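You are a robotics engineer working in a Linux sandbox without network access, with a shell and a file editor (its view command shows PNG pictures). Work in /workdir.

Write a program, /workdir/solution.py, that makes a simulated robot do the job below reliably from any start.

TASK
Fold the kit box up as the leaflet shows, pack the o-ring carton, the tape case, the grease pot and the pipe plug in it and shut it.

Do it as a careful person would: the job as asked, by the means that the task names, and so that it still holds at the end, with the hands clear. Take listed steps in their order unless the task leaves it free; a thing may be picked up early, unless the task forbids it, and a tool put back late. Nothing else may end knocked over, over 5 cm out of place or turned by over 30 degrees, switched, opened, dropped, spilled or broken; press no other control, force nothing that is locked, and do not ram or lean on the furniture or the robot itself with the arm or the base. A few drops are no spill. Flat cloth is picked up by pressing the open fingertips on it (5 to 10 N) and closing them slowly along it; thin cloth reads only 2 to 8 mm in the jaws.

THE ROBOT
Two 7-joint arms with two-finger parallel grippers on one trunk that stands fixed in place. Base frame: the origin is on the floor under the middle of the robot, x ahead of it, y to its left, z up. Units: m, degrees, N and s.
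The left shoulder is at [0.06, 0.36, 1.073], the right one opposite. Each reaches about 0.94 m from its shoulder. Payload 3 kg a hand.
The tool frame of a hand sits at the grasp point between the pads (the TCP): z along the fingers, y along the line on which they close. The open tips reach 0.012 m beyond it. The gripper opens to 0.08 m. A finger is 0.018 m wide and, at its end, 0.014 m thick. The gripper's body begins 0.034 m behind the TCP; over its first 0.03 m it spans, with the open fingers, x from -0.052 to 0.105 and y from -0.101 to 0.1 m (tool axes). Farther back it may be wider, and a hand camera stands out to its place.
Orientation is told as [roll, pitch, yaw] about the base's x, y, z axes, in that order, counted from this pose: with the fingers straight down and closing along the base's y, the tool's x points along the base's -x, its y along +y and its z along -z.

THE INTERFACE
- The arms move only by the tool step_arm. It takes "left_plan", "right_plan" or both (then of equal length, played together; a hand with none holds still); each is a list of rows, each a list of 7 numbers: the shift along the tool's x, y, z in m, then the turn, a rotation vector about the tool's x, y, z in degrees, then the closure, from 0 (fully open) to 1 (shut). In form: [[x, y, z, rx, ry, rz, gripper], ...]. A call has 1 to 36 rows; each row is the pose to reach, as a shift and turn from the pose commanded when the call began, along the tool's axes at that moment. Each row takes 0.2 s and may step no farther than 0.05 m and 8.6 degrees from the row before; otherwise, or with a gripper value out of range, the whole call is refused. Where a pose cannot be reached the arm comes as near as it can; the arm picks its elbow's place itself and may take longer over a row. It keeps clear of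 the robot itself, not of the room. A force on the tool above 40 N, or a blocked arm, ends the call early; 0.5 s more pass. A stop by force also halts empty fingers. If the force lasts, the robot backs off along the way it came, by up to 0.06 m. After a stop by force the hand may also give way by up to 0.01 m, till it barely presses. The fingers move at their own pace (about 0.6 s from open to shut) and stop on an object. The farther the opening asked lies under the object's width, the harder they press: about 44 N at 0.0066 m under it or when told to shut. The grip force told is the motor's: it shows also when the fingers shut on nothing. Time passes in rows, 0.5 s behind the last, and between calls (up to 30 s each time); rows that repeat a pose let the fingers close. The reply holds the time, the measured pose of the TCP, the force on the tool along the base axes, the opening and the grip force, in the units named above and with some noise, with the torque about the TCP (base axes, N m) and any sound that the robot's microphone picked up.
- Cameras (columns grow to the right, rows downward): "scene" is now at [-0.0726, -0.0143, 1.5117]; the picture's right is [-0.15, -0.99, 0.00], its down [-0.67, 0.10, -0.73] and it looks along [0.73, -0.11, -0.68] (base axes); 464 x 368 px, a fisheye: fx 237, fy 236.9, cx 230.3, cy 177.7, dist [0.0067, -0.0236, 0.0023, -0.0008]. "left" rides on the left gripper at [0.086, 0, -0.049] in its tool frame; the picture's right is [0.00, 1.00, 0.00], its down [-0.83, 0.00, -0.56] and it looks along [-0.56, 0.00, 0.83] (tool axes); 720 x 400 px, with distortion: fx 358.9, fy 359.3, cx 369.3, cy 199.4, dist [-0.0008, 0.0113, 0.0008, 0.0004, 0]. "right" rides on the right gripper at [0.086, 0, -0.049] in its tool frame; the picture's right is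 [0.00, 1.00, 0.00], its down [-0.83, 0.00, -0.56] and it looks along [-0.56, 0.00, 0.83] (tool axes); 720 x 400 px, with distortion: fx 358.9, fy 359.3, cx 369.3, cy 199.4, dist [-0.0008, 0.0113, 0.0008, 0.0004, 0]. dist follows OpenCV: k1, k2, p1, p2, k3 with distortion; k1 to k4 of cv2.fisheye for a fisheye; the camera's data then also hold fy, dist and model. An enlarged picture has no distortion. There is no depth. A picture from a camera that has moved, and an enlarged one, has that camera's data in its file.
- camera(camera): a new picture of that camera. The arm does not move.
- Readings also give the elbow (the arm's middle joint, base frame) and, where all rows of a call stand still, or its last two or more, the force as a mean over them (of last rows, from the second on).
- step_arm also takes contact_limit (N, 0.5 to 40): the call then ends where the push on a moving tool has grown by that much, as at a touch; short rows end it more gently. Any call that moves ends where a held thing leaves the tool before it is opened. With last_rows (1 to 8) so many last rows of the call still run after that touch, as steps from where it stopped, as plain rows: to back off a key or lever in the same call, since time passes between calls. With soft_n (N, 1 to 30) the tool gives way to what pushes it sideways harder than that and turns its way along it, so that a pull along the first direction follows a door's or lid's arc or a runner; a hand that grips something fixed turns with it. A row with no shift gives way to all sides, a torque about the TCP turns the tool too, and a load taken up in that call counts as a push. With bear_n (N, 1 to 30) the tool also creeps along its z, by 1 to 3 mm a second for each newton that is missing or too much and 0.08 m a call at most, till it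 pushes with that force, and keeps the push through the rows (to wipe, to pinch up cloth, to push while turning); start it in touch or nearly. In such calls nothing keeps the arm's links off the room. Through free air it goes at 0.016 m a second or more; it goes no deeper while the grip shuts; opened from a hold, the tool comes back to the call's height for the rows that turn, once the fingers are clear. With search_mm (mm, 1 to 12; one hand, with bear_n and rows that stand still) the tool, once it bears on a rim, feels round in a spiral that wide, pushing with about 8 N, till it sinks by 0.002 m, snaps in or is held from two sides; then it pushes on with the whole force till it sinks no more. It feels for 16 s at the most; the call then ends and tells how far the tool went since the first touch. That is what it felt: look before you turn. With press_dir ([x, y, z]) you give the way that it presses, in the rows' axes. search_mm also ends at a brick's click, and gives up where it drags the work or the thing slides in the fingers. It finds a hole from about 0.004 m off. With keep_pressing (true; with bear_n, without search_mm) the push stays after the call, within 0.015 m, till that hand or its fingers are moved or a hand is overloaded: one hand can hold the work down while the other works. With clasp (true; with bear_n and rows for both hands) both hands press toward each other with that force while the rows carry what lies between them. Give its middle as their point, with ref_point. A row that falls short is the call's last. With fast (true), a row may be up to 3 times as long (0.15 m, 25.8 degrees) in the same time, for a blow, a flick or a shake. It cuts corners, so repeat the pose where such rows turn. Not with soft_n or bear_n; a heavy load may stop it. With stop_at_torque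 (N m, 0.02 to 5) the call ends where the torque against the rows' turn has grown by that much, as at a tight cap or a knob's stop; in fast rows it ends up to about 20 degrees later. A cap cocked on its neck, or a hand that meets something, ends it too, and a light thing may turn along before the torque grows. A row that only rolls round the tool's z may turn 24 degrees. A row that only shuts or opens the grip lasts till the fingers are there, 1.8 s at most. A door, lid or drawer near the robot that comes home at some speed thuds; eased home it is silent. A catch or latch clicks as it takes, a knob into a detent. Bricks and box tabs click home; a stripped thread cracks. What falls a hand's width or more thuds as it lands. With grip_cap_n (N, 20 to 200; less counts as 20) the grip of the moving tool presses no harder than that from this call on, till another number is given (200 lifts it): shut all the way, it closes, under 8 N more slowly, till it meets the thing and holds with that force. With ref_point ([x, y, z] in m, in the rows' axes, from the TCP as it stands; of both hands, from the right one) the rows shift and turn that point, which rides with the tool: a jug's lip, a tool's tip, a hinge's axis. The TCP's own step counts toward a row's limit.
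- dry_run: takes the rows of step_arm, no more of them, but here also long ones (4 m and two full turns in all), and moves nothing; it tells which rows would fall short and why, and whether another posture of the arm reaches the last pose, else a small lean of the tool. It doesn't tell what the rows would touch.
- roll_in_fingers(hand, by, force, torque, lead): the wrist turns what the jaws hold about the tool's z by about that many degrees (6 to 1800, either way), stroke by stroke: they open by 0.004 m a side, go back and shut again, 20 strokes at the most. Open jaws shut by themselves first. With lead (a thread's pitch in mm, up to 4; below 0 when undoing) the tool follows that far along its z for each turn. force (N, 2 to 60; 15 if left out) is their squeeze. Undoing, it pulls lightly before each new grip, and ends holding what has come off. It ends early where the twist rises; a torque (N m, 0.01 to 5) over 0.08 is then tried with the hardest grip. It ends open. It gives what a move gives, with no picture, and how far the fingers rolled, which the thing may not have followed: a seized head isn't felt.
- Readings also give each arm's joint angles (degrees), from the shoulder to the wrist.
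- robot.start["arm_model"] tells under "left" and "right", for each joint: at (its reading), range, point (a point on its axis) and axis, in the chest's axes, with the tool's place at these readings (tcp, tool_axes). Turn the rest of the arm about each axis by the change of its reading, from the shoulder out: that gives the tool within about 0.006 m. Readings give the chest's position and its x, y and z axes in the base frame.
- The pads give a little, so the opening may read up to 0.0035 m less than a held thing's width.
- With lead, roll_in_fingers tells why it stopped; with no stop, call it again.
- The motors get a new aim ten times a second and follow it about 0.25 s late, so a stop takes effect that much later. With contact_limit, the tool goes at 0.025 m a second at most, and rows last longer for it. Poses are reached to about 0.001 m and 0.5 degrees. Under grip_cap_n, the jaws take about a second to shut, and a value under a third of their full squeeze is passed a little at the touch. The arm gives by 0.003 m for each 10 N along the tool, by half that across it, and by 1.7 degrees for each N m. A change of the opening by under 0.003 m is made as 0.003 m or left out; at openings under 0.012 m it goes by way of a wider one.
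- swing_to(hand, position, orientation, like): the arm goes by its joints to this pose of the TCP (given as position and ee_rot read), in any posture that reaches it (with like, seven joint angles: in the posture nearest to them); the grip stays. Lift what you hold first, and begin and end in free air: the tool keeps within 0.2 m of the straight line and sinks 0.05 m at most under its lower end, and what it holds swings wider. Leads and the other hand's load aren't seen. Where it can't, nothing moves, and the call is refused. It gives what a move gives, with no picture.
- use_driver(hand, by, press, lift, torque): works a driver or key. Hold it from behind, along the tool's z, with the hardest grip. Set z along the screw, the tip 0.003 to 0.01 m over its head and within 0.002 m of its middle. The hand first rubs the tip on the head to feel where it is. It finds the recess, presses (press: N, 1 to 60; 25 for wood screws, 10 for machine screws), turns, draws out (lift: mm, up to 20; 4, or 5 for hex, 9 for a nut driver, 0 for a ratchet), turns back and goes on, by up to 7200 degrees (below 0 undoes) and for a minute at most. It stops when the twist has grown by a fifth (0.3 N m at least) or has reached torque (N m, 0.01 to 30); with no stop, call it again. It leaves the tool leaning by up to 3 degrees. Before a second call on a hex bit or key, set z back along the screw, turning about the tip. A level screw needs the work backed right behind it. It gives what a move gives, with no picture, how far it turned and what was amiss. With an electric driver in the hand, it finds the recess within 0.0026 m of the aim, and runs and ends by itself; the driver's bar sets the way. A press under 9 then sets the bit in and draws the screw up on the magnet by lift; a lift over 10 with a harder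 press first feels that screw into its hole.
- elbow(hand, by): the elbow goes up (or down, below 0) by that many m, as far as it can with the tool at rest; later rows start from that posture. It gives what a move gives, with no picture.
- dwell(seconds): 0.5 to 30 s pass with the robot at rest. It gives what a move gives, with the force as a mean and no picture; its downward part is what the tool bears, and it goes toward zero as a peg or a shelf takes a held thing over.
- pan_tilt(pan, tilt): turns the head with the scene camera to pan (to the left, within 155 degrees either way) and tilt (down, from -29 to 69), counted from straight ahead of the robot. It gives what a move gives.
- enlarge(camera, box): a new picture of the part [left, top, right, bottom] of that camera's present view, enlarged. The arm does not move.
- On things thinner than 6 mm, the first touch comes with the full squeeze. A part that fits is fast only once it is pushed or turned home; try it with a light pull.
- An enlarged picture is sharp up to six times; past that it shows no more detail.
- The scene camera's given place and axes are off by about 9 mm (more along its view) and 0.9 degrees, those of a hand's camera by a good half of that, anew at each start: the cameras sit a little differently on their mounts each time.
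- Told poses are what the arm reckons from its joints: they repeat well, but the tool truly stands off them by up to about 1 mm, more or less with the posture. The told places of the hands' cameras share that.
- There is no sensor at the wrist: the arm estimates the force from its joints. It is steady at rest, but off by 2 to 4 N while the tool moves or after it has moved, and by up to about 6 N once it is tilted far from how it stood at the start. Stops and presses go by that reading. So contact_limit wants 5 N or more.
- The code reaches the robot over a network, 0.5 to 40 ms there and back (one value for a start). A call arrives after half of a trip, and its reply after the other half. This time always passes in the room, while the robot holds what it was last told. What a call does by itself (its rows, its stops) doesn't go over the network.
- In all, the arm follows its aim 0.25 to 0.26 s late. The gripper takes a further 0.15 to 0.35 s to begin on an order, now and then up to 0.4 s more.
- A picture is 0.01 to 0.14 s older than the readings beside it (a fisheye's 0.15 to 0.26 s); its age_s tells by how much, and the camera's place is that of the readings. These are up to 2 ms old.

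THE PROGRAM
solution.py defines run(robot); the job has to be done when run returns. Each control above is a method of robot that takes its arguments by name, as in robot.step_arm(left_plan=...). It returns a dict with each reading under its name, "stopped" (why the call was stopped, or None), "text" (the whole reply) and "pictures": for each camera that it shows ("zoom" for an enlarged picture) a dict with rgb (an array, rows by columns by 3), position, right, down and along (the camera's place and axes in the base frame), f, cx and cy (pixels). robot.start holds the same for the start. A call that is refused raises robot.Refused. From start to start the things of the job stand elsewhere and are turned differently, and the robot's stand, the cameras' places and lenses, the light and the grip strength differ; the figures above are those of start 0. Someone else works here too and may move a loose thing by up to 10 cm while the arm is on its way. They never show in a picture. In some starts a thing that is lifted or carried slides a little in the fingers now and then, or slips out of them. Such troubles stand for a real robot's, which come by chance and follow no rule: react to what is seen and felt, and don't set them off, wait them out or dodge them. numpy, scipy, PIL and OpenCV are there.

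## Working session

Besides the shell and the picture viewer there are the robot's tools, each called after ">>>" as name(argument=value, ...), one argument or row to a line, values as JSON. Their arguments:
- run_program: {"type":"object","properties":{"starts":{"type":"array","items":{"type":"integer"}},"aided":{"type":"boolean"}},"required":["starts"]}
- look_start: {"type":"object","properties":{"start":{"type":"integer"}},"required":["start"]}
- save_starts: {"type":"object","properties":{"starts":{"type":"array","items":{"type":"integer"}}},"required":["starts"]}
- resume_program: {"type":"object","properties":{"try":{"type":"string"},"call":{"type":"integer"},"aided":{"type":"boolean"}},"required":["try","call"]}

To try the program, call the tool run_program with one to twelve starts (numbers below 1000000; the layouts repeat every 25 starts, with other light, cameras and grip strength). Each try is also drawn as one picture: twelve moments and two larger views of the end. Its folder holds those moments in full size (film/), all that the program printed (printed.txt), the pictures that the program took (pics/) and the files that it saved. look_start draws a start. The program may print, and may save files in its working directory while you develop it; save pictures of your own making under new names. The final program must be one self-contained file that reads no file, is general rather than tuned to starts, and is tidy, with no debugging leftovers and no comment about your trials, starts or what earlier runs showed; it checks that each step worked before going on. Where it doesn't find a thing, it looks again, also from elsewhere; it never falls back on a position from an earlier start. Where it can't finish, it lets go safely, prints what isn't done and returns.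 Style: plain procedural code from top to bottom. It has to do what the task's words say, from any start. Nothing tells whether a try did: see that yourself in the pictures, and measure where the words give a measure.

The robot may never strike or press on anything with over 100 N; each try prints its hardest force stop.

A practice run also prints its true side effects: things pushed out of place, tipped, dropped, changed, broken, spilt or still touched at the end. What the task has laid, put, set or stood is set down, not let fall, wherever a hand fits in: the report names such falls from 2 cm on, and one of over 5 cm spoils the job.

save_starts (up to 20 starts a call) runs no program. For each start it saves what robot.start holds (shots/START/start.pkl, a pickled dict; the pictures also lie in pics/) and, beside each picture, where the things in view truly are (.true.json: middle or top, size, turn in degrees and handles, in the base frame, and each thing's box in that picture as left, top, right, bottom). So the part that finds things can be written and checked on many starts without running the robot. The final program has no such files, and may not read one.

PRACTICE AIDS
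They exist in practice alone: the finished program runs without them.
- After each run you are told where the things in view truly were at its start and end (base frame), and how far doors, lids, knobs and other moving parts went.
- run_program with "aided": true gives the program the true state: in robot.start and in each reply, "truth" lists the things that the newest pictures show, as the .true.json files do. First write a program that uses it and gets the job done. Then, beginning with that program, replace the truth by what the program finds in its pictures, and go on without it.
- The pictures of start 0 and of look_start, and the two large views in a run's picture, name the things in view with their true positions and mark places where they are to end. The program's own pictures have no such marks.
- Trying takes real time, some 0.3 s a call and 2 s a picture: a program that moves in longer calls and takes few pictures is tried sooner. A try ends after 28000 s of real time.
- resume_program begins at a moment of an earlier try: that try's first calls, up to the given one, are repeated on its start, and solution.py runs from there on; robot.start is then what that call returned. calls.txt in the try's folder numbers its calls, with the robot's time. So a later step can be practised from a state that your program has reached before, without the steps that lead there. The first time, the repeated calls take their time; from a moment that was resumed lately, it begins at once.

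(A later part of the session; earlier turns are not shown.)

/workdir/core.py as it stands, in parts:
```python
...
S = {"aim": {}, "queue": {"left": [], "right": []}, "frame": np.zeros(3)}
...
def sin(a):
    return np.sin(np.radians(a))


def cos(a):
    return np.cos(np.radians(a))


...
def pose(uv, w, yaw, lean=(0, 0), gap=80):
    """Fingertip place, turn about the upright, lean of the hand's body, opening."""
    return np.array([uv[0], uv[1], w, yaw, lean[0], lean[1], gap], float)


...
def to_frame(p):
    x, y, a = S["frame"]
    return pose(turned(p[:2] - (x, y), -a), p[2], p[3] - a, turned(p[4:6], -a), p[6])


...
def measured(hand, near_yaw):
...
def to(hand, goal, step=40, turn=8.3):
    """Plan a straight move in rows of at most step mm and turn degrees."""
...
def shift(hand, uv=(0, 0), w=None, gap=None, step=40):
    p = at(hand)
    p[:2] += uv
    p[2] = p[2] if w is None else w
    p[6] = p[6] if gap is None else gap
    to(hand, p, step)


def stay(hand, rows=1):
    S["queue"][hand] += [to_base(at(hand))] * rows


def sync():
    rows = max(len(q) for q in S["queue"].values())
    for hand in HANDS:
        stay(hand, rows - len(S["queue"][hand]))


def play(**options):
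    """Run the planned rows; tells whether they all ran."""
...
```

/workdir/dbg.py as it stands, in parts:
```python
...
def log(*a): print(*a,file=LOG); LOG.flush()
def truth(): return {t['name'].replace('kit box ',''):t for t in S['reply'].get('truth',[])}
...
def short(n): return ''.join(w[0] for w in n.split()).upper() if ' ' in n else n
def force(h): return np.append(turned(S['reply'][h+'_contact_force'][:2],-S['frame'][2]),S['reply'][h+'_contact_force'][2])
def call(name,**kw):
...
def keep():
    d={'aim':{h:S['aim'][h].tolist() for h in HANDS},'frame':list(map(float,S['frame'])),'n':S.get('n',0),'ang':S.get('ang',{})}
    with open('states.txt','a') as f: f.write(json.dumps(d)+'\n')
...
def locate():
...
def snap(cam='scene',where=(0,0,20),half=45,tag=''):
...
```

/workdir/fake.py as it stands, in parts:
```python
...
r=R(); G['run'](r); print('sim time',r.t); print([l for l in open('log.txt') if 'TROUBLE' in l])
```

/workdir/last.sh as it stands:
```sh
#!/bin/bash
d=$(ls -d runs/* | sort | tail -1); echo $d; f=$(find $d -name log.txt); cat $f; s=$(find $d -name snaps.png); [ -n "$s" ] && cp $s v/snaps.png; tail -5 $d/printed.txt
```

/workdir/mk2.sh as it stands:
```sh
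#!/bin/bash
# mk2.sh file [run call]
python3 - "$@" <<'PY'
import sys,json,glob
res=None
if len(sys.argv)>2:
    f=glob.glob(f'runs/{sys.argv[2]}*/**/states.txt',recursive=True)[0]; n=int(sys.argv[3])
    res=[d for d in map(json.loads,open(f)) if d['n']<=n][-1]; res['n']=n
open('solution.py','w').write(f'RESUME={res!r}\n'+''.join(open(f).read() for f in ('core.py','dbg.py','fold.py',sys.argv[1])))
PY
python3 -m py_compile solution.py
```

```bash
cd /workdir && ./last.sh | cut -c1-260
```

```text
runs/031_start15
frame [ 620.8 -129.4  -43. ] 9
#53 tabs t=146 R[73.   0.2 75.2] F[-1. -2. -1.] g79.5 q[ 60 -57  58 -88] | FW=90 IW=108 LBE=86 LFE=90 LS=88 RBE=86 RS=88 WT=70 box[ 1. -0.  2.] y0 t0
frame [ 620.8 -129.4  -43. ] 9
#54 w50 t=148 R[72.7  0.  53.2] F[-2. -4.  8.] g79.5 q[ 58 -58  57 -88] |  box[ 1. -0.  2.] y0 t0
#55 w47 t=149 R[72.7  0.  53.1] F[-2. -6. 13.] g79.5 q[ 58 -58  56 -88] |  box[ 1. -0.  2.] y0 t0
#56 w44 t=151 R[72.8  0.  53. ] F[-3. -8. 19.] g79.5 q[ 58 -58  56 -88] |  box[-0.  0.  2.] y0 t0
#57 w42 t=152 R[72.9  0.1 52.9] F[-3. -9. 24.] g79.5 q[ 58 -58  56 -88] |  box[-0.  0.  2.] y0 t0
#58 seated t=153 R[72.9 -0.7 74.2] F[-0.  0. -2.] g79.5 q[ 59 -56  58 -88] |  box[-0.  0.  2.] y0 t0
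#61 above t=156 L[-229.9   88.3   85. ] F[-0.  1. -0.] g80.1 q[ 28 -13  32  -4] R[-174.9  -50.9   84.9] F[-1.  1. -1.] g49.6 q[ 57 -52  24  28] |  box[-0.  0.  2.] y0 t0
frame [ 621.1 -129.4  -43.1] 8
#62 pry1 t=162 L[-231.    78.1   16.7] F[-3. 14.  0.] g80.1 q[ 23 -22  25   4] R[-175.   -50.2    4.3] F[ 1. -7. 24.] g49.6 q[ 40 -70  19  40] | RLW=22 box[-0.  2.  2.] y0 t0
#63 pry2 t=166 L[-230.    63.2   31.5] F[-1. 10.  4.] g80.1 q[ 24 -21  26   4] | RLW=58 box[-0.  2.  2.] y0 t0
#65 folded t=178 L[-229.6   62.8    7.9] F[-2.  3.  8.] g0.0 q[ 45 -29  30 -88] | IW=106 RLW=165 box[-0.  2.  2.] y0 t0
#66 done t=181 L[-229.7  112.    85.2] F[-1.  3.  0.] g0.0 q[ 55 -21  41 -96] R[-174.7  -50.5   84.5] F[-0.  1. -2.] g49.6 q[ 57 -52  24  27] | RLW=94 box[-0.  0.  2.] y0 t0
#67 above t=183 L[-227.9   52.7   85.1] F[0. 2. 0.] g40.0 q[ 49 -31  36 -78] R[-183.2  -88.6   85.2] F[-1. -0. -1.] g79.5 q[ 74 -60  43 -57] |  box[-0.  0.  2.] y0 t0
frame [ 620.9 -128.6  -42.7] 8
#68 pry1 t=189 L[-226.7   54.9    3.1] F[-3.  8. 19.] g39.8 q[ 36 -43  28 -69] R[-181.6  -76.2   14.4] F[  3. -11.  -2.] g80.1 q[ 58 -71  39 -52] | LLW=19 box[2. 4. 2.] y1 t0
   ! 69 right hand out of reach, approached as far as the arm can: row 16 (row 16: the arm would meet the other arm; short by 0.003 m and 0.0 degrees)
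#69 pry2 t=193 R[-182.7  -70.7   23.1] F[  1. -10.  -5.] g80.1 q[ 59 -69  40 -53] | IW=62 LFE=88 LLW=37 LS=88 box[3. 5. 2.] y1 t0
TROUBLE pry2
real 91
```

```bash
cd /workdir && cat > e1.py <<'E'
DEBUG=True
def rep(tag):
    ok=play(); r=S['reply']; T=truth(); m=to_frame(measured('right',90))
    if 'inner wall' not in T or 'wall top' not in T: call('camera',camera='right'); T=truth()
    def piv(n): 
        p=np.array(T[n]['pivot'])*1000; return to_frame(pose(p,p[2]-760,0))[[0,2]]
    log(f"#{S['n']}",tag,'ok' if ok else 'STOP',m[:3],'gap',round(m[6],1),'ff',r['right_finger_force'],'F',force('right').round(0),[(short(n),T[n]['now'],piv(n)) for n in ('front wall','wall top','inner wall') if n in T],[(short(n),T[n]['now']) for n in T if 'front ear' in n]); keep()
def job():
    rep('start')
    shift("left", gap=44); stay("left", 2); sync()
    to("right", pose((72.7, -45), 20, 90, gap=24), 5); stay('right',3); rep('24')
    for g in (18,14,0):
        shift('right',gap=g); stay('right',4); rep(f'g{g}')
    stay('right',8); rep('wait'); snap('right')
    for g in (12,15,18,30):
        shift('right',gap=g); stay('right',4); rep(f'open{g}')
    snap('right')
    shift('right',w=7,step=5); stay('right'); rep('low')
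    shift('right',gap=0); stay('right',8); rep('pinch low'); snap('right')
    for g in (12,15,18,30):
        shift('right',gap=g); stay('right',4); rep(f'open{g}')
    snap('right')
E
./mk2.sh e1.py 030 50 && python3 fake.py 2>&1 | tail -1
```

```text
AttributeError: 'R' object has no attribute 'camera'
```

>>> resume_program(
  try="030_start15",
  call=50,
  aided=true,
)

```text
start 15: the program ran to its end; ended at 163 s after 23 calls; force stops 0; side effects: kit box roll is still touched; picture: runs/032_start15/film.png
truly, at the start (base frame, m): kit box middle [0.621, -0.054, 0.761], turned 53.0 degrees; o-ring carton middle [0.851, -0.284, 0.775], turned -46.0 degrees; kit box inside top [0.62, -0.053, 0.763], turned 53.0 degrees; tape case middle [0.915, -0.352, 0.774], turned -46.0 degrees; grease pot middle [0.791, -0.343, 0.775], turned -46.0 degrees; pipe plug middle [0.856, -0.41, 0.775], turned -31.0 degrees; kit box back wall middle [0.54, 0.006, 0.761], turned to 0.0 degrees (shut 90.0, open 0.0); kit box right side middle [0.687, 0.035, 0.761], turned to -0.0 degrees (shut 90.0, open 0.0); kit box right back ear middle [0.606, 0.095, 0.761], turned to -0.0 degrees (shut 90.0, open 0.0); outlet tailpiece middle [0.753, 0.084, 0.791], turned -159.0 degrees; outlet union nut middle [0.746, 0.101, 0.791], turned 21.0 degrees; clear check valve middle [0.724, 0.158, 0.791], turned 21.0 degrees; kit box front wall middle [0.702, -0.114, 0.761], turned to 0.0 degrees (shut 90.0, open 0.0); kit box lid middle [0.463, 0.063, 0.761], turned to -0.0 degrees (shut 90.0, open 0.0); kit box right lid wing middle [0.521, 0.145, 0.761], turned to 0.0 degrees (shut 90.0, open 0.0); kit box right front ear middle [0.769, -0.026, 0.761], turned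 to 0.0 degrees (shut 90.0, open 0.0)
truly, at the end (base frame, m): kit box middle [0.577, -0.089, 0.762], turned 47.0 degrees; kit box inside top [0.576, -0.088, 0.763], turned 47.0 degrees; kit box left front ear middle [0.591, -0.181, 0.786], turned to 89.6 degrees (shut 90.0, open 0.0); kit box right side middle [0.637, -0.025, 0.786], turned to 88.4 degrees (shut 90.0, open 0.0); kit box front wall middle [0.633, -0.141, 0.786], turned to 89.7 degrees (shut 90.0, open 0.0); kit box inner wall middle [0.628, -0.136, 0.788], turned to 107.9 degrees (shut 90.0, open 0.0); kit box right back ear middle [0.564, 0.006, 0.786], turned to 86.3 degrees (shut 90.0, open 0.0); kit box left side middle [0.518, -0.152, 0.786], turned to 88.4 degrees (shut 90.0, open 0.0); kit box back wall middle [0.504, -0.02, 0.762], turned to -0.0 degrees (shut 90.0, open 0.0); kit box left back ear middle [0.481, -0.082, 0.786], turned to 86.3 degrees (shut 90.0, open 0.0); kit box right lid wing middle [0.501, 0.121, 0.762], turned to 0.3 degrees (shut 90.0, open 0.0); kit box lid middle [0.434, 0.045, 0.761], turned to 0.0 degrees (shut 90.0, open 0.0); inlet union nut middle [0.702, 0.215, 0.791], turned -159.0 degrees; kit box left lid wing middle [0.363, -0.026, 0.762], turned to 0.1 degrees (shut 90.0, open 0.0); kit box lid flap middle [0.368, 0.108, 0.762], turned to 0.1 degrees (shut 90.0, open 0.0); green goods tray middle [0.853, -0.346, 0.766], turned -46.0 degrees
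truly, parts that move: kit box back wall turns from 90 (shut) to 0 (open) degrees: 0 at the start, -0.3 to 7.5 on the way, -0 at the end; kit box right side turns from 90 (shut) to 0 (open) degrees: -0 at the start, -0 to 91.9 on the way, 88.4 at the end; kit box right back ear turns from 90 (shut) to 0 (open) degrees: -0 at the start, -29.1 to 161.7 on the way, 86.3 at the end; kit box front wall turns from 90 (shut) to 0 (open) degrees: 0 at the start, 0 to 90.6 on the way, 89.7 at the end; kit box lid turns from 90 (shut) to 0 (open) degrees: -0 at the start, -0 to 0.4 on the way, 0 at the end; kit box right lid wing turns from 90 (shut) to 0 (open) degrees: 0 at the start, 0 to 0.3 on the way, 0.3 at the end; kit box right front ear turns from 90 (shut) to 0 (open) degrees: 0 at the start, 0 to 0 on the way, 0 at the end; kit box left side turns from 90 (shut) to 0 (open) degrees: 86.9 at the start, 77.2 to 91.9 on the way, 88.4 at the end
```

```bash
cd /workdir && ./last.sh | cut -c1-280
```

```text
runs/032_start15
#50 start ok [ 69.8 -44.8  21.7] gap 36.4 ff 0.7 F [-3.  0.  4.] [('FW', 90.5, array([77.4,  1. ])), ('WT', 98.0, array([76.6, 49. ])), ('IW', 48.3, array([71., 48.]))] [('LFE', 90.0)]
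#51 24 ok [ 73.1 -45.2  20.3] gap 24.1 ff 4.8 F [-3. -1.  2.] [('FW', 90.0, array([83.,  1.])), ('WT', 97.6, array([83., 50.])), ('IW', 55.4, array([76.6, 49. ]))] [('LFE', 89.6)]
#52 g18 ok [ 73.  -45.2  20.5] gap 20.2 ff 16.2 F [-0. -0.  1.] [('FW', 89.3, array([81.6,  2. ])), ('WT', 94.8, array([81.6, 50. ])), ('IW', 64.2, array([75.2, 49. ]))] [('LFE', 89.6)]
#53 g14 ok [ 72.6 -44.9  20.8] gap 19.0 ff 30.3 F [1. 1. 2.] [('FW', 90.0, array([80.2,  2. ])), ('WT', 88.2, array([80.2, 50. ])), ('IW', 72.5, array([73.8, 50. ]))] [('LFE', 89.6)]
#54 g0 ok [ 72.6 -44.9  20.8] gap 18.8 ff 29.8 F [1. 1. 2.] [('FW', 90.1, array([80.2,  2. ])), ('WT', 87.1, array([80.2, 50. ])), ('IW', 74.0, array([73.1, 50. ]))] [('LFE', 89.7)]
#55 wait ok [ 72.5 -45.   20.7] gap 18.2 ff 28.8 F [1. 2. 2.] [('FW', 90.2, array([80.2,  2. ])), ('WT', 85.3, array([80.2, 50. ])), ('IW', 76.7, array([73.1, 50. ]))] [('LFE', 89.7)]
#57 open12 ok [ 72.5 -45.   20.6] gap 17.9 ff 26.4 F [0. 0. 2.] [('FW', 90.3, array([80.2,  2. ])), ('WT', 83.5, array([80.2, 50. ])), ('IW', 79.3, array([73.1, 50. ]))] [('LFE', 89.8)]
#58 open15 ok [ 72.6 -44.9  20.7] gap 18.2 ff 18.2 F [ 1. -1.  2.] [('FW', 90.2, array([80.2,  2. ])), ('WT', 83.1, array([80.2, 50. ])), ('IW', 79.9, array([73.1, 50. ]))] [('LFE', 89.7)]
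#59 open18 ok [ 72.4 -45.2  20.3] gap 19.0 ff 8.0 F [-0. -1. -0.] [('FW', 88.6, array([79.5,  2. ])), ('WT', 87.4, array([80.2, 50. ])), ('IW', 75.7, array([73.8, 50. ]))] [('LFE', 89.5)]
#60 open30 ok [ 72.4 -45.2  20.6] gap 30.2 ff 0.2 F [-1. -1. -0.] [('FW', 87.6, array([83.7,  1. ])), ('WT', 83.8, array([85.8, 49. ])), ('IW', 64.2, array([78.8, 50. ]))] [('LFE', 89.4)]
#62 low ok [ 72.9 -45.    7. ] gap 30.2 ff 0.7 F [ 1.  1. -1.] [('FW', 88.3, array([85.8,  1. ])), ('WT', 88.1, array([87.2, 49. ])), ('IW', 67.6, array([80.2, 50. ]))] [('LFE', 89.5)]
#63 pinch low ok [ 72.4 -45.1   7.4] gap 9.2 ff 34.8 F [ 1. -1. -0.] [('FW', 89.9, array([75.2,  2. ])), ('WT', 72.5, array([75.9, 50. ])), ('IW', 107.7, array([69.6, 52. ]))] [('LFE', 89.6)]
#66 open12 ok [ 72.4 -45.1   7.2] gap 12.3 ff 0.1 F [-0. -0.  1.] [('FW', 89.7, array([75.9,  1. ]))] [('LFE', 89.6)]
#68 open15 ok [ 72.4 -45.1   7.3] gap 15.1 ff 0.0 F [ 0.  0. -2.] [('FW', 89.7, array([75.9,  1. ]))] [('LFE', 89.6)]
#70 open18 ok [ 72.4 -45.1   7.3] gap 18.2 ff 0.1 F [-0.  0. -2.] [('FW', 89.7, array([75.9,  1. ]))] [('LFE', 89.6)]
#72 open30 ok [ 72.4 -45.1   7.3] gap 30.2 ff 0.1 F [-0.  0. -2.] [('FW', 89.7, array([75.9,  1. ]))] [('LFE', 89.6)]
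real 68
```

View /workdir/v/snaps.png

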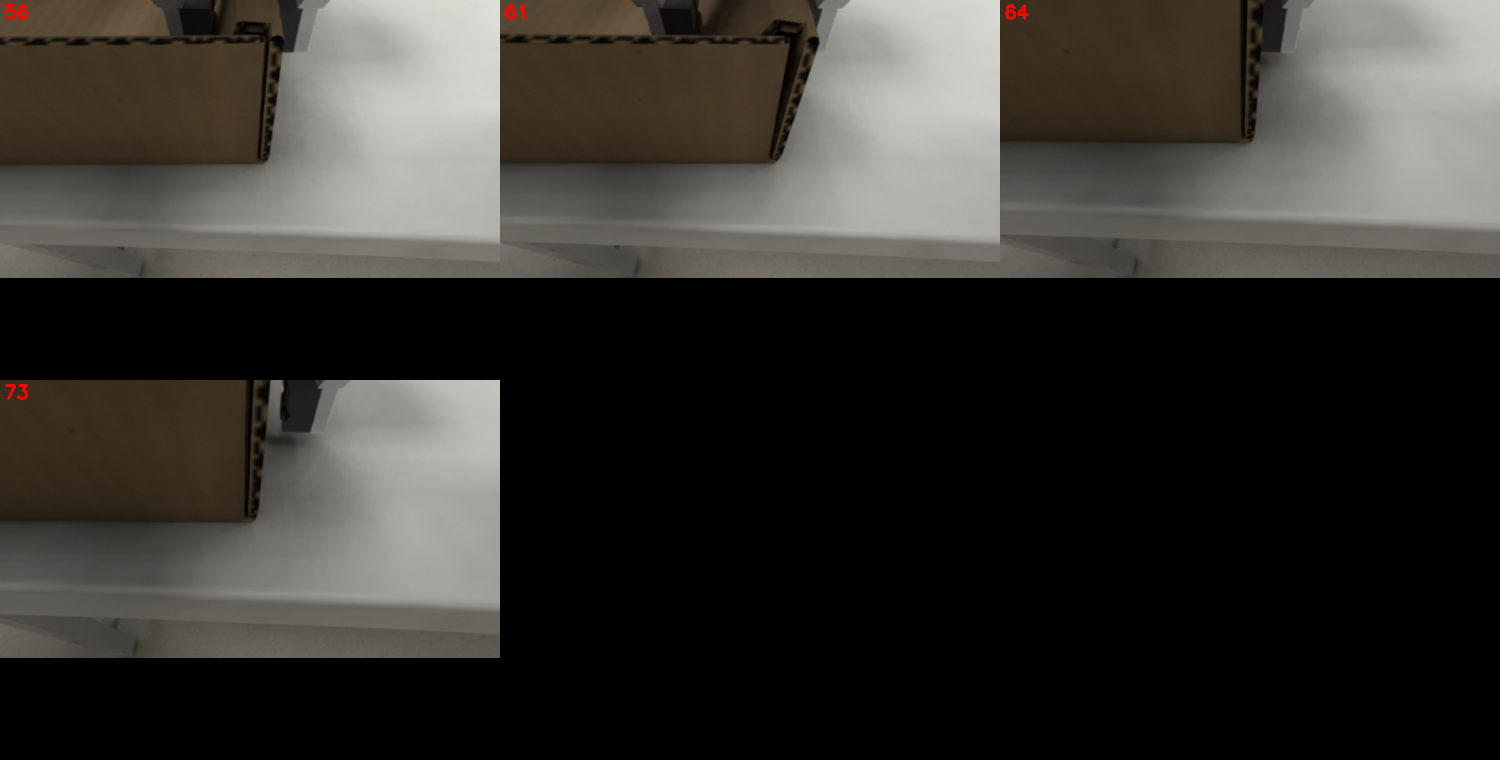

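```bash
cd /workdir && cat > e1.py <<'E'
DEBUG=True
def rep(tag,h='right'):
    ok=play(); r=S['reply']; T=truth(); m=to_frame(measured(h,90))
    extra=[k for k in r if not k.startswith(('left_','right_','chest','head,','head pan')) and k not in('t','text','stopped','pictures','truth')]
    if 'inner wall' not in T or 'wall top' not in T: call('camera',camera='left'); T=truth()
    A=[T[n]['now'] if n in T else np.nan for n in ('front wall','wall top','inner wall')]; C=np.cumsum(A)
    tip=np.array([76.5,1.5])+sum(L*np.array([cos(c),sin(c)]) for L,c in zip((48,6.5,48.5),C))
    log(f"#{S['n']}",tag,'ok' if ok else 'STOP',m[:3],'gap',round(m[6],1),'ff',r['right_finger_force'],'F',force(h).round(0),A,'tab',tip.round(2).tolist(),extra); keep()
def job():
    shift('left',w=85); to('left',pose((-40,45),70,0,(-5,0),80)); sync()
    shift('right',w=75); rep('start'); locate()
    r=call('enlarge',camera='left',box=[180,0,540,200]); cv2.imwrite('tab0.png',r['pictures']['zoom']['rgb'][:,:,::-1])
    to('left',pose((-100,45),90,0,(0,0),80))
    to("right", pose((72.7, 0), 75, 180)); to("right", pose((72.7, 0), 56, 180), 12)
    for w in (48,43,40,38):
        to("right", pose((72.7, 0), w, 180), 2); stay("right", 2); rep(f'w{w}')
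    shift('right',w=75,step=10); to('right',pose((72.7,-45),75,90,gap=30)); shift('right',w=9,step=15); shift('right',gap=0); stay('right',6); rep('pinch')
    shift('right',w=6,step=1.5); stay('right',2); rep('down')
    shift('right',w=2,step=1.5); stay('right',2); rep('down')
    shift('right',w=-1,step=1.5); stay('right',2); rep('down')
    shift('right',w=8,step=3); shift('right',gap=30); stay('right',4); shift('right',w=75); rep('end')
    to('left',pose((-40,45),70,0,(-5,0),80)); rep('end')
    r=call('enlarge',camera='left',box=[180,0,540,200]); cv2.imwrite('tab1.png',r['pictures']['zoom']['rgb'][:,:,::-1])
E
./mk2.sh e1.py 032 72
```

```text
(no output)
```

>>> resume_program(
  try="032_start15",
  call=72,
  aided=true,
)

```text
start 15: the program ran to its end; ended at 188 s after 24 calls; force stops 0; side effects: none; picture: runs/033_start15/film.png
truly, at the start (base frame, m): kit box middle [0.621, -0.054, 0.761], turned 53.0 degrees; o-ring carton middle [0.851, -0.284, 0.775], turned -46.0 degrees; kit box inside top [0.62, -0.053, 0.763], turned 53.0 degrees; tape case middle [0.915, -0.352, 0.774], turned -46.0 degrees; grease pot middle [0.791, -0.343, 0.775], turned -46.0 degrees; pipe plug middle [0.856, -0.41, 0.775], turned -31.0 degrees; kit box back wall middle [0.54, 0.006, 0.761], turned to 0.0 degrees (shut 90.0, open 0.0); kit box right side middle [0.687, 0.035, 0.761], turned to -0.0 degrees (shut 90.0, open 0.0); kit box right back ear middle [0.606, 0.095, 0.761], turned to -0.0 degrees (shut 90.0, open 0.0); outlet tailpiece middle [0.753, 0.084, 0.791], turned -159.0 degrees; outlet union nut middle [0.746, 0.101, 0.791], turned 21.0 degrees; clear check valve middle [0.724, 0.158, 0.791], turned 21.0 degrees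; kit box front wall middle [0.702, -0.114, 0.761], turned to 0.0 degrees (shut 90.0, open 0.0); kit box lid middle [0.463, 0.063, 0.761], turned to -0.0 degrees (shut 90.0, open 0.0); kit box right lid wing middle [0.521, 0.145, 0.761], turned to 0.0 degrees (shut 90.0, open 0.0); kit box right front ear middle [0.769, -0.026, 0.761], turned to 0.0 degrees (shut 90.0, open 0.0)
truly, at the end (base frame, m): kit box middle [0.576, -0.088, 0.762], turned 47.0 degrees; kit box inside top [0.575, -0.087, 0.763], turned 47.0 degrees; kit box wall top middle [0.63, -0.138, 0.81], turned to 74.3 degrees (shut 90.0, open 0.0); kit box left front ear middle [0.591, -0.181, 0.786], turned to 89.6 degrees (shut 90.0, open 0.0); kit box right back ear middle [0.563, 0.007, 0.786], turned to 86.2 degrees (shut 90.0, open 0.0); kit box inner wall middle [0.627, -0.136, 0.788], turned to 104.5 degrees (shut 90.0, open 0.0); kit box front wall middle [0.633, -0.141, 0.786], turned to 89.6 degrees (shut 90.0, open 0.0); kit box right side middle [0.636, -0.025, 0.786], turned to 88.5 degrees (shut 90.0, open 0.0); kit box left side middle [0.517, -0.152, 0.786], turned to 88.5 degrees (shut 90.0, open 0.0); kit box back wall middle [0.503, -0.02, 0.762], turned to -0.1 degrees (shut 90.0, open 0.0); kit box right front ear middle [0.67, -0.096, 0.786], turned to 89.6 degrees (shut 90.0, open 0.0); kit box left back ear middle [0.481, -0.081, 0.786], turned to 86.2 degrees (shut 90.0, open 0.0); kit box lid middle [0.433, 0.046, 0.761], turned to 0.0 degrees (shut 90.0, open 0.0); kit box right lid wing middle [0.499, 0.121, 0.762], turned to 0.3 degrees (shut 90.0, open 0.0); kit box left lid wing middle [0.362, -0.026, 0.762], turned to 0.1 degrees (shut 90.0, open 0.0); clear check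 valve middle [0.724, 0.158, 0.791], turned 21.0 degrees
truly, parts that move: kit box back wall turns from 90 (shut) to 0 (open) degrees: 0 at the start, -0.2 to 0.1 on the way, -0.1 at the end; kit box right side turns from 90 (shut) to 0 (open) degrees: -0 at the start, -0 to 90 on the way, 88.5 at the end; kit box right back ear turns from 90 (shut) to 0 (open) degrees: -0 at the start, -0 to 86.8 on the way, 86.2 at the end; kit box front wall turns from 90 (shut) to 0 (open) degrees: 0 at the start, 0 to 90.5 on the way, 89.6 at the end; kit box lid turns from 90 (shut) to 0 (open) degrees: -0 at the start, -0 to -0 on the way, 0 at the end; kit box right lid wing turns from 90 (shut) to 0 (open) degrees: 0 at the start, 0 to 0.3 on the way, 0.3 at the end; kit box right front ear turns from 90 (shut) to 0 (open) degrees: 0 at the start, 0 to 89.6 on the way, 89.6 at the end; kit box left front ear turns from 90 (shut) to 0 (open) degrees: 90 at the start, 89.4 to 90 on the way, 89.6 at the end
```

```bash
cd /workdir && ./last.sh | cut -c1-280
```

```text
runs/033_start15
#74 start ok [ 72.6 -45.3  74.2] gap 30.2 ff 0.1 F [ 1. -0. -2.] [89.7, nan, 107.6] tab [nan, nan] ["left joints allow a turn about the tool's z of", "right joints allow a turn about the tool's z of"]
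frame [577.  -88.9 -43.2] 9
#77 w48 ok [72.6  0.4 53.2] gap 79.5 ff 0.1 F [-3. -3. 10.] [89.6, nan, 107.3] tab [nan, nan] ["left joints allow a turn about the tool's z of", "right joints allow a turn about the tool's z of"]
#79 w43 ok [72.5  0.4 53. ] gap 79.5 ff 0.1 F [-1. -4. 21.] [89.6, nan, 107.0] tab [nan, nan] ["right joints allow a turn about the tool's z of"]
#81 w40 ok [72.7  0.5 53. ] gap 79.5 ff 0.0 F [-3. -5. 28.] [89.6, nan, 106.7] tab [nan, nan] ["right joints allow a turn about the tool's z of"]
#83 w38 ok [72.6  0.5 52.9] gap 79.5 ff 0.1 F [-2. -9. 32.] [89.6, nan, 106.5] tab [nan, nan] ["right joints allow a turn about the tool's z of"]
#85 pinch ok [ 72.8 -44.8   8.5] gap 9.2 ff 35.3 F [-1. -1. -2.] [89.9, nan, 107.8] tab [nan, nan] ["right joints allow a turn about the tool's z of"]
#87 down ok [ 72.9 -44.6   8.3] gap 9.2 ff 35.0 F [-2. -1.  2.] [89.9, nan, 107.7] tab [nan, nan] ["right joints allow a turn about the tool's z of"]
#89 down ok [ 72.9 -44.5   8.3] gap 9.2 ff 35.5 F [-1. -3. 11.] [89.9, nan, 107.5] tab [nan, nan] ["right joints allow a turn about the tool's z of"]
#91 down ok [ 72.9 -44.4   8.2] gap 9.2 ff 34.7 F [-3. -5. 18.] [89.9, nan, 107.2] tab [nan, nan] ["right joints allow a turn about the tool's z of"]
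#93 end ok [ 72.6 -45.5  74.6] gap 30.2 ff 0.1 F [ 0.  0. -1.] [89.6, nan, 104.5] tab [nan, nan] ["right joints allow a turn about the tool's z of"]
#95 end ok [ 72.6 -45.2  74.5] gap 30.2 ff 0.1 F [ 1.  0. -2.] [89.6, nan, 104.5] tab [nan, nan] ["left joints allow a turn about the tool's z of"]
real 50
```

```bash
cd /workdir && python3 -c "
import cv2,numpy as np,glob
a=[cv2.imread(f) for f in sorted(glob.glob('runs/033*/**/tab*.png',recursive=True))]
print([x.shape for x in a]); cv2.imwrite('v/t.png',np.clip(np.hstack([x[::-1,::-1] for x in a])*1.6,0,255))"; ls runs/033*/pics | head -30
```

```text
[(399, 720, 3), (399, 720, 3)]
098_right.json
098_right.png
100_left.json
100_left.png
101_zoom.json
101_zoom.png
103_left.json
103_left.png
106_left.json
106_left.png
108_left.json
108_left.png
110_left.json
110_left.png
113_left.json
113_left.png
115_left.json
115_left.png
117_left.json
117_left.png
119_left.json
119_left.png
121_left.json
121_left.png
123_left.json
123_left.png
124_zoom.json
124_zoom.png[ WARN:0@0.041] global loadsave.cpp:1063 imwrite_ Unsupported depth image for selected encoder is fallbacked to CV_8U.
```

View /workdir/v/t.png

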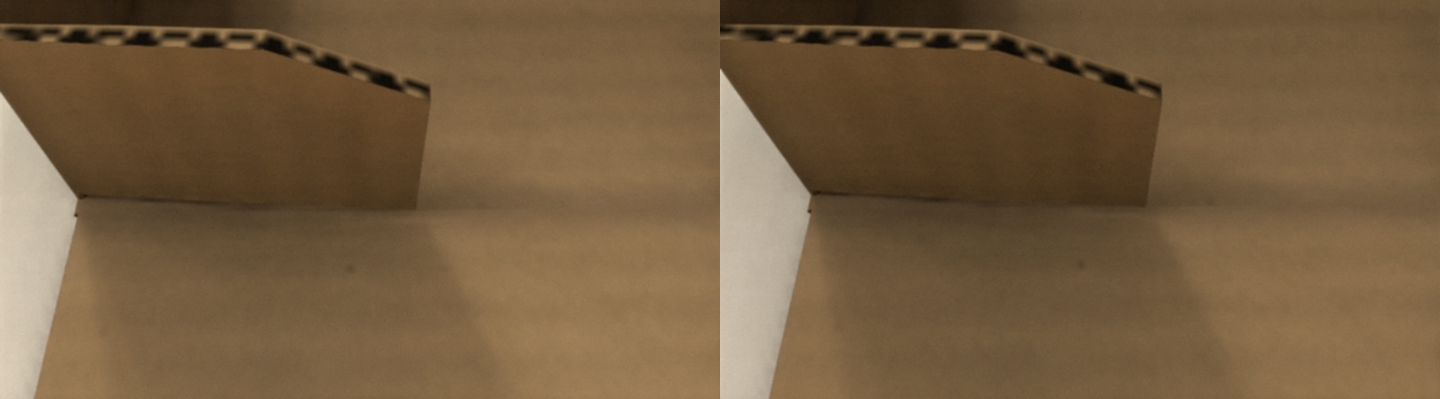

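```bash
cd /workdir && python3 -c "
import cv2,numpy as np,glob
a=[cv2.imread(f'runs/033_start15/pics/{f}_left.png')[::-1,::-1] for f in (100,123)]
a=[cv2.resize(x[0:200,180:600],None,fx=2,fy=2,interpolation=cv2.INTER_CUBIC) for x in a]
cv2.imwrite('v/t.png',np.clip(np.hstack(a)*1.8,0,255).astype('uint8'))"
```

```text
(no output)
```

View /workdir/v/t.png

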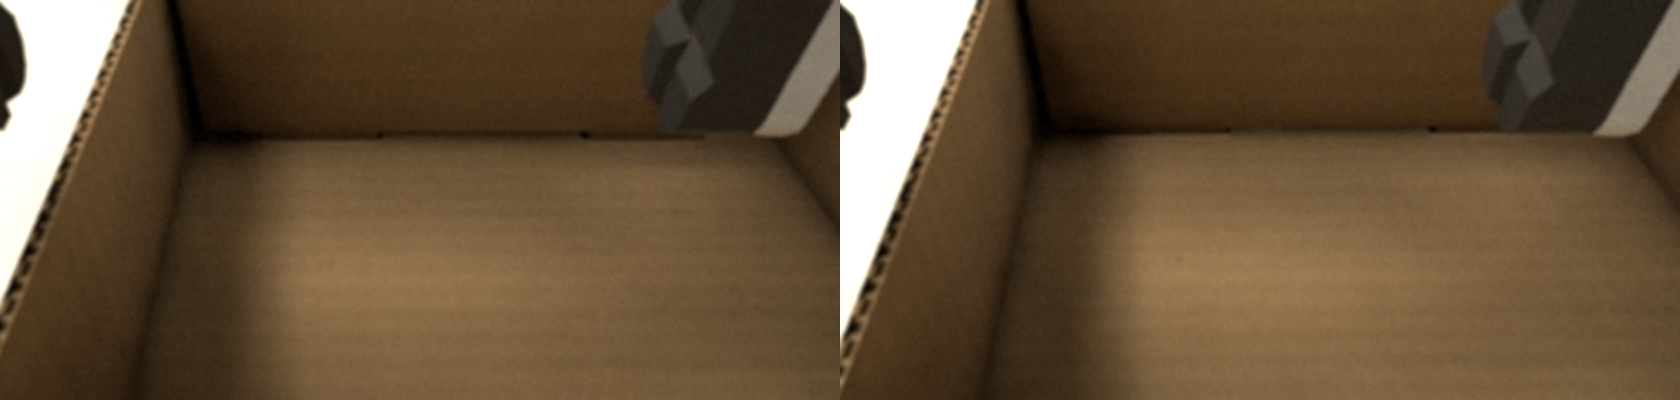

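```bash
cd /workdir && cat > e1.py <<'E'
DEBUG=True
def rep(tag,h='right'):
    ok=play(); r=S['reply']; T=truth(); m=to_frame(measured(h,90))
    A=[T[n]['now'] if n in T else np.nan for n in ('front wall','wall top','inner wall')]; C=np.cumsum(A)
    tip=np.array([76.5,1.5])+sum(L*np.array([cos(c),sin(c)]) for L,c in zip((48,6.5,48.5),C))
    log(f"#{S['n']}",tag,'ok' if ok else 'STOP',m[:3],'gap',round(m[6],1),'ff',r['right_finger_force'],'F',force(h).round(0),A,'tab',tip.round(2).tolist()); keep()
def job():
    shift("left", gap=44); stay("left", 3); shift('left',w=90); to('left',pose((-120,60),120,0)); sync()
    shift('right',w=9,step=5); stay('right',2); rep('low')
    for w in (6,4,2,0):
        shift('right',w=w,step=2); stay('right',2); rep(f'w{w}')
    for w in (-2,):
        shift('right',w=w,step=2); stay('right',2); rep(f'w{w}')
    shift('right',(3,0),gap=0); stay('right',6); rep('pinch')
    shift('right',gap=30); stay('right',4); rep('open')
    shift('right',w=75,step=15); rep('up')
    to("right", pose((72.7, 0), 75, 180)); to("right", pose((72.7, 0), 56, 180), 12)
    for w in (50,47,44,41,38):
        to("right", pose((72.7, 0), w, 180), 2); stay("right", 2); rep(f'top{w}')
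    shift('right',w=90,step=15); rep('up')
E
./mk2.sh e1.py 030 50
```

```text
(no output)
```

>>> resume_program(
  try="030_start15",
  call=50,
  aided=true,
)

```text
start 15: the program ran to its end; ended at 168 s after 15 calls; force stops 0; side effects: none; picture: runs/034_start15/film.png
truly, at the start (base frame, m): kit box middle [0.621, -0.054, 0.761], turned 53.0 degrees; o-ring carton middle [0.851, -0.284, 0.775], turned -46.0 degrees; kit box inside top [0.62, -0.053, 0.763], turned 53.0 degrees; tape case middle [0.915, -0.352, 0.774], turned -46.0 degrees; grease pot middle [0.791, -0.343, 0.775], turned -46.0 degrees; pipe plug middle [0.856, -0.41, 0.775], turned -31.0 degrees; kit box back wall middle [0.54, 0.006, 0.761], turned to 0.0 degrees (shut 90.0, open 0.0); kit box right side middle [0.687, 0.035, 0.761], turned to -0.0 degrees (shut 90.0, open 0.0); kit box right back ear middle [0.606, 0.095, 0.761], turned to -0.0 degrees (shut 90.0, open 0.0); outlet tailpiece middle [0.753, 0.084, 0.791], turned -159.0 degrees; outlet union nut middle [0.746, 0.101, 0.791], turned 21.0 degrees; clear check valve middle [0.724, 0.158, 0.791], turned 21.0 degrees; kit box front wall middle [0.702, -0.114, 0.761], turned to 0.0 degrees (shut 90.0, open 0.0); kit box lid middle [0.463, 0.063, 0.761], turned to -0.0 degrees (shut 90.0, open 0.0); kit box right lid wing middle [0.521, 0.145, 0.761], turned to 0.0 degrees (shut 90.0, open 0.0); kit box right front ear middle [0.769, -0.026, 0.761], turned to 0.0 degrees (shut 90.0, open 0.0)
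truly, at the end (base frame, m): kit box middle [0.582, -0.096, 0.762], turned 53.0 degrees; kit box inside top [0.581, -0.095, 0.763], turned 53.0 degrees; kit box inner wall middle [0.653, -0.15, 0.819], turned to 36.9 degrees (shut 90.0, open 0.0); kit box wall top middle [0.668, -0.161, 0.8], turned to 56.3 degrees (shut 90.0, open 0.0); kit box front wall middle [0.656, -0.152, 0.779], turned to 47.8 degrees (shut 90.0, open 0.0); kit box left front ear middle [0.606, -0.187, 0.787], turned to 88.2 degrees (shut 90.0, open 0.0); kit box right front ear middle [0.677, -0.095, 0.787], turned to 88.4 degrees (shut 90.0, open 0.0); kit box right back ear middle [0.56, -0.002, 0.786], turned to 86.2 degrees (shut 90.0, open 0.0); kit box left side middle [0.529, -0.165, 0.786], turned to 87.7 degrees (shut 90.0, open 0.0); kit box right side middle [0.636, -0.026, 0.786], turned to 88.1 degrees (shut 90.0, open 0.0); kit box back wall middle [0.502, -0.034, 0.761], turned to -0.0 degrees (shut 90.0, open 0.0); kit box right lid wing middle [0.485, 0.105, 0.762], turned to 0.3 degrees (shut 90.0, open 0.0); kit box left back ear middle [0.486, -0.098, 0.787], turned to 86.2 degrees (shut 90.0, open 0.0); kit box lid middle [0.427, 0.024, 0.761], turned to 0.0 degrees (shut 90.0, open 0.0); kit box lid flap middle [0.354, 0.079, 0.762], turned to 0.3 degrees (shut 90.0, open 0.0); kit box left lid wing middle [0.363, -0.054, 0.762], turned to 0.1 degrees (shut 90.0, open 0.0)
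truly, parts that move: kit box back wall turns from 90 (shut) to 0 (open) degrees: 0 at the start, -0.8 to 1.9 on the way, -0 at the end; kit box right side turns from 90 (shut) to 0 (open) degrees: -0 at the start, -0 to 90.4 on the way, 88.1 at the end; kit box right back ear turns from 90 (shut) to 0 (open) degrees: -0 at the start, -0 to 86.8 on the way, 86.2 at the end; kit box front wall turns from 90 (shut) to 0 (open) degrees: 0 at the start, 0 to 90.5 on the way, 47.8 at the end; kit box lid turns from 90 (shut) to 0 (open) degrees: -0 at the start, -0.2 to 1.8 on the way, 0 at the end; kit box right lid wing turns from 90 (shut) to 0 (open) degrees: 0 at the start, 0 to 0.3 on the way, 0.3 at the end; kit box right front ear turns from 90 (shut) to 0 (open) degrees: 0 at the start, 0 to 88.4 on the way, 88.4 at the end; kit box left front ear turns from 90 (shut) to 0 (open) degrees: 90 at the start, 88.2 to 94 on the way, 88.2 at the end
```

```bash
cd /workdir && ./last.sh | cut -c1-280
```

```text
runs/034_start15
#51 low ok [ 71.5 -44.4  10.2] gap 36.1 ff 0.7 F [1. 0. 2.] [90.1, 97.6, 48.5] tab [42.99, 8.33]
#52 w6 ok [ 72.  -44.8   6.6] gap 36.4 ff 2.1 F [2. 2. 0.] [90.1, 97.3, 49.4] tab [43.41, 8.08]
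#53 w4 ok [ 71.7 -45.2   4.7] gap 36.4 ff 2.2 F [0. 1. 2.] [90.1, 96.5, 50.1] tab [43.33, 8.22]
#54 w2 ok [ 71.8 -45.1   4.6] gap 36.1 ff 1.6 F [-0. -1.  6.] [90.1, 96.5, 50.2] tab [43.4, 8.17]
#55 w0 ok [ 71.9 -44.9   4.5] gap 36.1 ff 1.9 F [-1. -3. 11.] [90.1, 96.5, 50.5] tab [43.62, 8.03]
#56 w-2 ok [ 72.  -44.9   4.5] gap 36.1 ff 1.1 F [-0. -2. 15.] [90.1, 96.6, 50.5] tab [43.69, 7.97]
#57 pinch ok [ 76.5 -44.1   4.6] gap 25.8 ff 33.9 F [ 2.  2. 14.] [88.7, 92.5, 68.2] tab [54.03, 3.95]
#58 open ok [ 76.5 -44.    5.1] gap 30.5 ff 1.7 F [0. 1. 0.] [88.3, 88.8, 66.8] tab [50.1, 6.25]
#59 up ok [ 74.8 -45.4  74.9] gap 28.8 ff 1.8 F [-1.  0. -2.] [88.2, 88.4, 65.0] tab [48.45, 7.2]
#60 top50 ok [71.7  0.7 53.8] gap 79.8 ff 0.1 F [-2. -1. 10.] [44.9, 72.0, 50.2] tab [60.28, 52.01]
#61 top47 ok [71.7  0.7 53.5] gap 79.8 ff 0.2 F [-2. -4. 17.] [45.2, 69.4, 53.1] tab [60.23, 51.8]
#62 top44 ok [71.6  0.7 53.3] gap 79.8 ff 0.1 F [-3. -5. 22.] [45.4, 67.0, 55.7] tab [60.27, 51.69]
#63 top41 ok [71.6  0.7 53.3] gap 79.8 ff 0.0 F [-3. -8. 29.] [45.9, 63.5, 59.6] tab [60.14, 51.36]
#64 top38 ok [71.5  0.7 53. ] gap 79.8 ff 0.1 F [ -4. -10.  36.] [46.4, 60.2, 63.0] tab [60.04, 51.24]
#65 up ok [73.1 -0.4 89.9] gap 79.8 ff 0.0 F [-1. -1. -1.] [47.8, 56.3, 36.9] tab [69.47, 73.88]
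real 56
```

```bash
cd /workdir && python3 - <<'PY'
s=open('e1.py').read()
s=s[:s.index('def job')]+'''def job():
    shift('right',w=7.5,step=5); stay('right',1); sync()
    shift("left", gap=44); stay("left", 3); shift('left',w=90); to('left',pose((-120,60),120,0)); rep('low')
    to('right',pose((72.7,-45),7.5,90,gap=0)); stay('right',6); rep('pinch')
    shift('right',w=-3,step=2.5); stay('right',2); rep('bear')
    shift('right',gap=14); stay('right',4); rep('open')
    shift('right',w=-6,step=2.5); stay('right',2); rep('more')
    shift('right',gap=30); stay('right',4); rep('open')
    shift('right',w=75,step=15); rep('up')
    to("right", pose((72.7, 0), 75, 180)); to("right", pose((72.7, 0), 56, 180), 12)
    for w in (50,45,40):
        to("right", pose((72.7, 0), w, 180), 2); stay("right", 2); rep(f'top{w}')
    shift('right',w=90,step=15); rep('up')
'''
open('e1.py','w').write(s)
PY
./mk2.sh e1.py 030 50
```

```text
(no output)
```

>>> resume_program(
  try="030_start15",
  call=50,
  aided=true,
)

```text
start 15: the program ran to its end; ended at 160 s after 11 calls; force stops 0; side effects: none; picture: runs/035_start15/film.png
truly, at the start (base frame, m): kit box middle [0.621, -0.054, 0.761], turned 53.0 degrees; o-ring carton middle [0.851, -0.284, 0.775], turned -46.0 degrees; kit box inside top [0.62, -0.053, 0.763], turned 53.0 degrees; tape case middle [0.915, -0.352, 0.774], turned -46.0 degrees; grease pot middle [0.791, -0.343, 0.775], turned -46.0 degrees; pipe plug middle [0.856, -0.41, 0.775], turned -31.0 degrees; kit box back wall middle [0.54, 0.006, 0.761], turned to 0.0 degrees (shut 90.0, open 0.0); kit box right side middle [0.687, 0.035, 0.761], turned to -0.0 degrees (shut 90.0, open 0.0); kit box right back ear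 middle [0.606, 0.095, 0.761], turned to -0.0 degrees (shut 90.0, open 0.0); outlet tailpiece middle [0.753, 0.084, 0.791], turned -159.0 degrees; outlet union nut middle [0.746, 0.101, 0.791], turned 21.0 degrees; clear check valve middle [0.724, 0.158, 0.791], turned 21.0 degrees; kit box front wall middle [0.702, -0.114, 0.761], turned to 0.0 degrees (shut 90.0, open 0.0); kit box lid middle [0.463, 0.063, 0.761], turned to -0.0 degrees (shut 90.0, open 0.0); kit box right lid wing middle [0.521, 0.145, 0.761], turned to 0.0 degrees (shut 90.0, open 0.0); kit box right front ear middle [0.769, -0.026, 0.761], turned to 0.0 degrees (shut 90.0, open 0.0)
truly, at the end (base frame, m): kit box middle [0.579, -0.089, 0.762], turned 47.0 degrees; kit box inside top [0.577, -0.088, 0.763], turned 47.0 degrees; kit box wall top middle [0.632, -0.139, 0.81], turned to 90.5 degrees (shut 90.0, open 0.0); kit box inner wall middle [0.63, -0.136, 0.786], turned to 88.6 degrees (shut 90.0, open 0.0); kit box front wall middle [0.635, -0.141, 0.786], turned to 89.4 degrees (shut 90.0, open 0.0); kit box left front ear middle [0.593, -0.181, 0.786], turned to 89.6 degrees (shut 90.0, open 0.0); kit box right back ear middle [0.565, 0.006, 0.786], turned to 86.4 degrees (shut 90.0, open 0.0); kit box left side middle [0.519, -0.152, 0.786], turned to 89.2 degrees (shut 90.0, open 0.0); kit box right side middle [0.638, -0.025, 0.786], turned to 89.2 degrees (shut 90.0, open 0.0); kit box back wall middle [0.505, -0.02, 0.762], turned to -0.0 degrees (shut 90.0, open 0.0); kit box right lid wing middle [0.502, 0.121, 0.762], turned to 0.3 degrees (shut 90.0, open 0.0); kit box lid middle [0.436, 0.046, 0.761], turned to 0.0 degrees (shut 90.0, open 0.0); kit box left back ear middle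 [0.483, -0.081, 0.786], turned to 86.4 degrees (shut 90.0, open 0.0); kit box lid flap middle [0.369, 0.108, 0.762], turned to 0.1 degrees (shut 90.0, open 0.0); kit box left lid wing middle [0.365, -0.026, 0.762], turned to 0.1 degrees (shut 90.0, open 0.0); clear check valve middle [0.724, 0.158, 0.791], turned 21.0 degrees
truly, parts that move: kit box back wall turns from 90 (shut) to 0 (open) degrees: 0 at the start, -0.2 to 0 on the way, -0 at the end; kit box right side turns from 90 (shut) to 0 (open) degrees: -0 at the start, -0 to 90 on the way, 89.2 at the end; kit box right back ear turns from 90 (shut) to 0 (open) degrees: -0 at the start, -0 to 86.8 on the way, 86.4 at the end; kit box front wall turns from 90 (shut) to 0 (open) degrees: 0 at the start, 0 to 90.5 on the way, 89.4 at the end; kit box lid turns from 90 (shut) to 0 (open) degrees: -0 at the start, -0 to -0 on the way, 0 at the end; kit box right lid wing turns from 90 (shut) to 0 (open) degrees: 0 at the start, 0 to 0.3 on the way, 0.3 at the end; kit box right front ear turns from 90 (shut) to 0 (open) degrees: 0 at the start, 0 to 0 on the way, 0 at the end; kit box left front ear turns from 90 (shut) to 0 (open) degrees: 90 at the start, 89.5 to 90 on the way, 89.6 at the end
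```

```bash
cd /workdir && ./last.sh | cut -c1-280
```

```text
runs/035_start15
#51 low ok [ 71.  -45.2   7.4] gap 36.1 ff 1.9 F [-1. -0. -1.] [88.4, 96.3, 51.1] tab [44.1, 8.84]
#52 pinch ok [ 72.8 -45.1   8. ] gap 9.2 ff 34.8 F [0. 1. 0.] [89.9, 72.8, 107.5] tab [70.55, 2.93]
#53 bear ok [ 73.1 -44.8   7.8] gap 9.2 ff 35.2 F [-4. -7. 26.] [89.8, 74.4, 105.9] tab [70.5, 2.77]
#54 open ok [ 73.2 -45.    7.8] gap 14.3 ff 0.0 F [-1.  0. -2.] [89.6, 76.3, 102.6] tab [69.26, 2.6]
   ! 55 heard: click, click
#55 more ok [ 73.2 -43.8   4.9] gap 14.3 ff 0.1 F [ -3. -10.  25.] [89.6, 90.5, 88.7] tab [69.32, 1.0]
#56 open ok [ 73.1 -43.5   5. ] gap 30.2 ff 0.0 F [-1. -0.  2.] [89.4, 90.5, 88.6] tab [69.23, 1.03]
#57 up ok [ 73.2 -46.   74.2] gap 30.2 ff 0.0 F [-0.  1. -3.] [89.4, 90.5, 88.6] tab [69.23, 1.03]
#58 top50 ok [72.6 -0.  51.4] gap 79.5 ff 0.0 F [-1. -1.  3.] [89.4, 90.5, 88.6] tab [69.23, 1.03]
#59 top45 ok [72.6 -0.  51.3] gap 79.5 ff 0.0 F [-2. -5. 12.] [89.4, 90.5, 88.6] tab [69.23, 1.03]
#60 top40 ok [72.7  0.2 51.2] gap 79.5 ff 0.0 F [-3. -9. 24.] [89.4, 90.5, 88.6] tab [69.23, 1.03]
#61 up ok [72.7  0.5 90.3] gap 79.8 ff 0.1 F [-1.  2.  0.] [89.4, 90.5, 88.6] tab [69.23, 1.03]
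real 36
```

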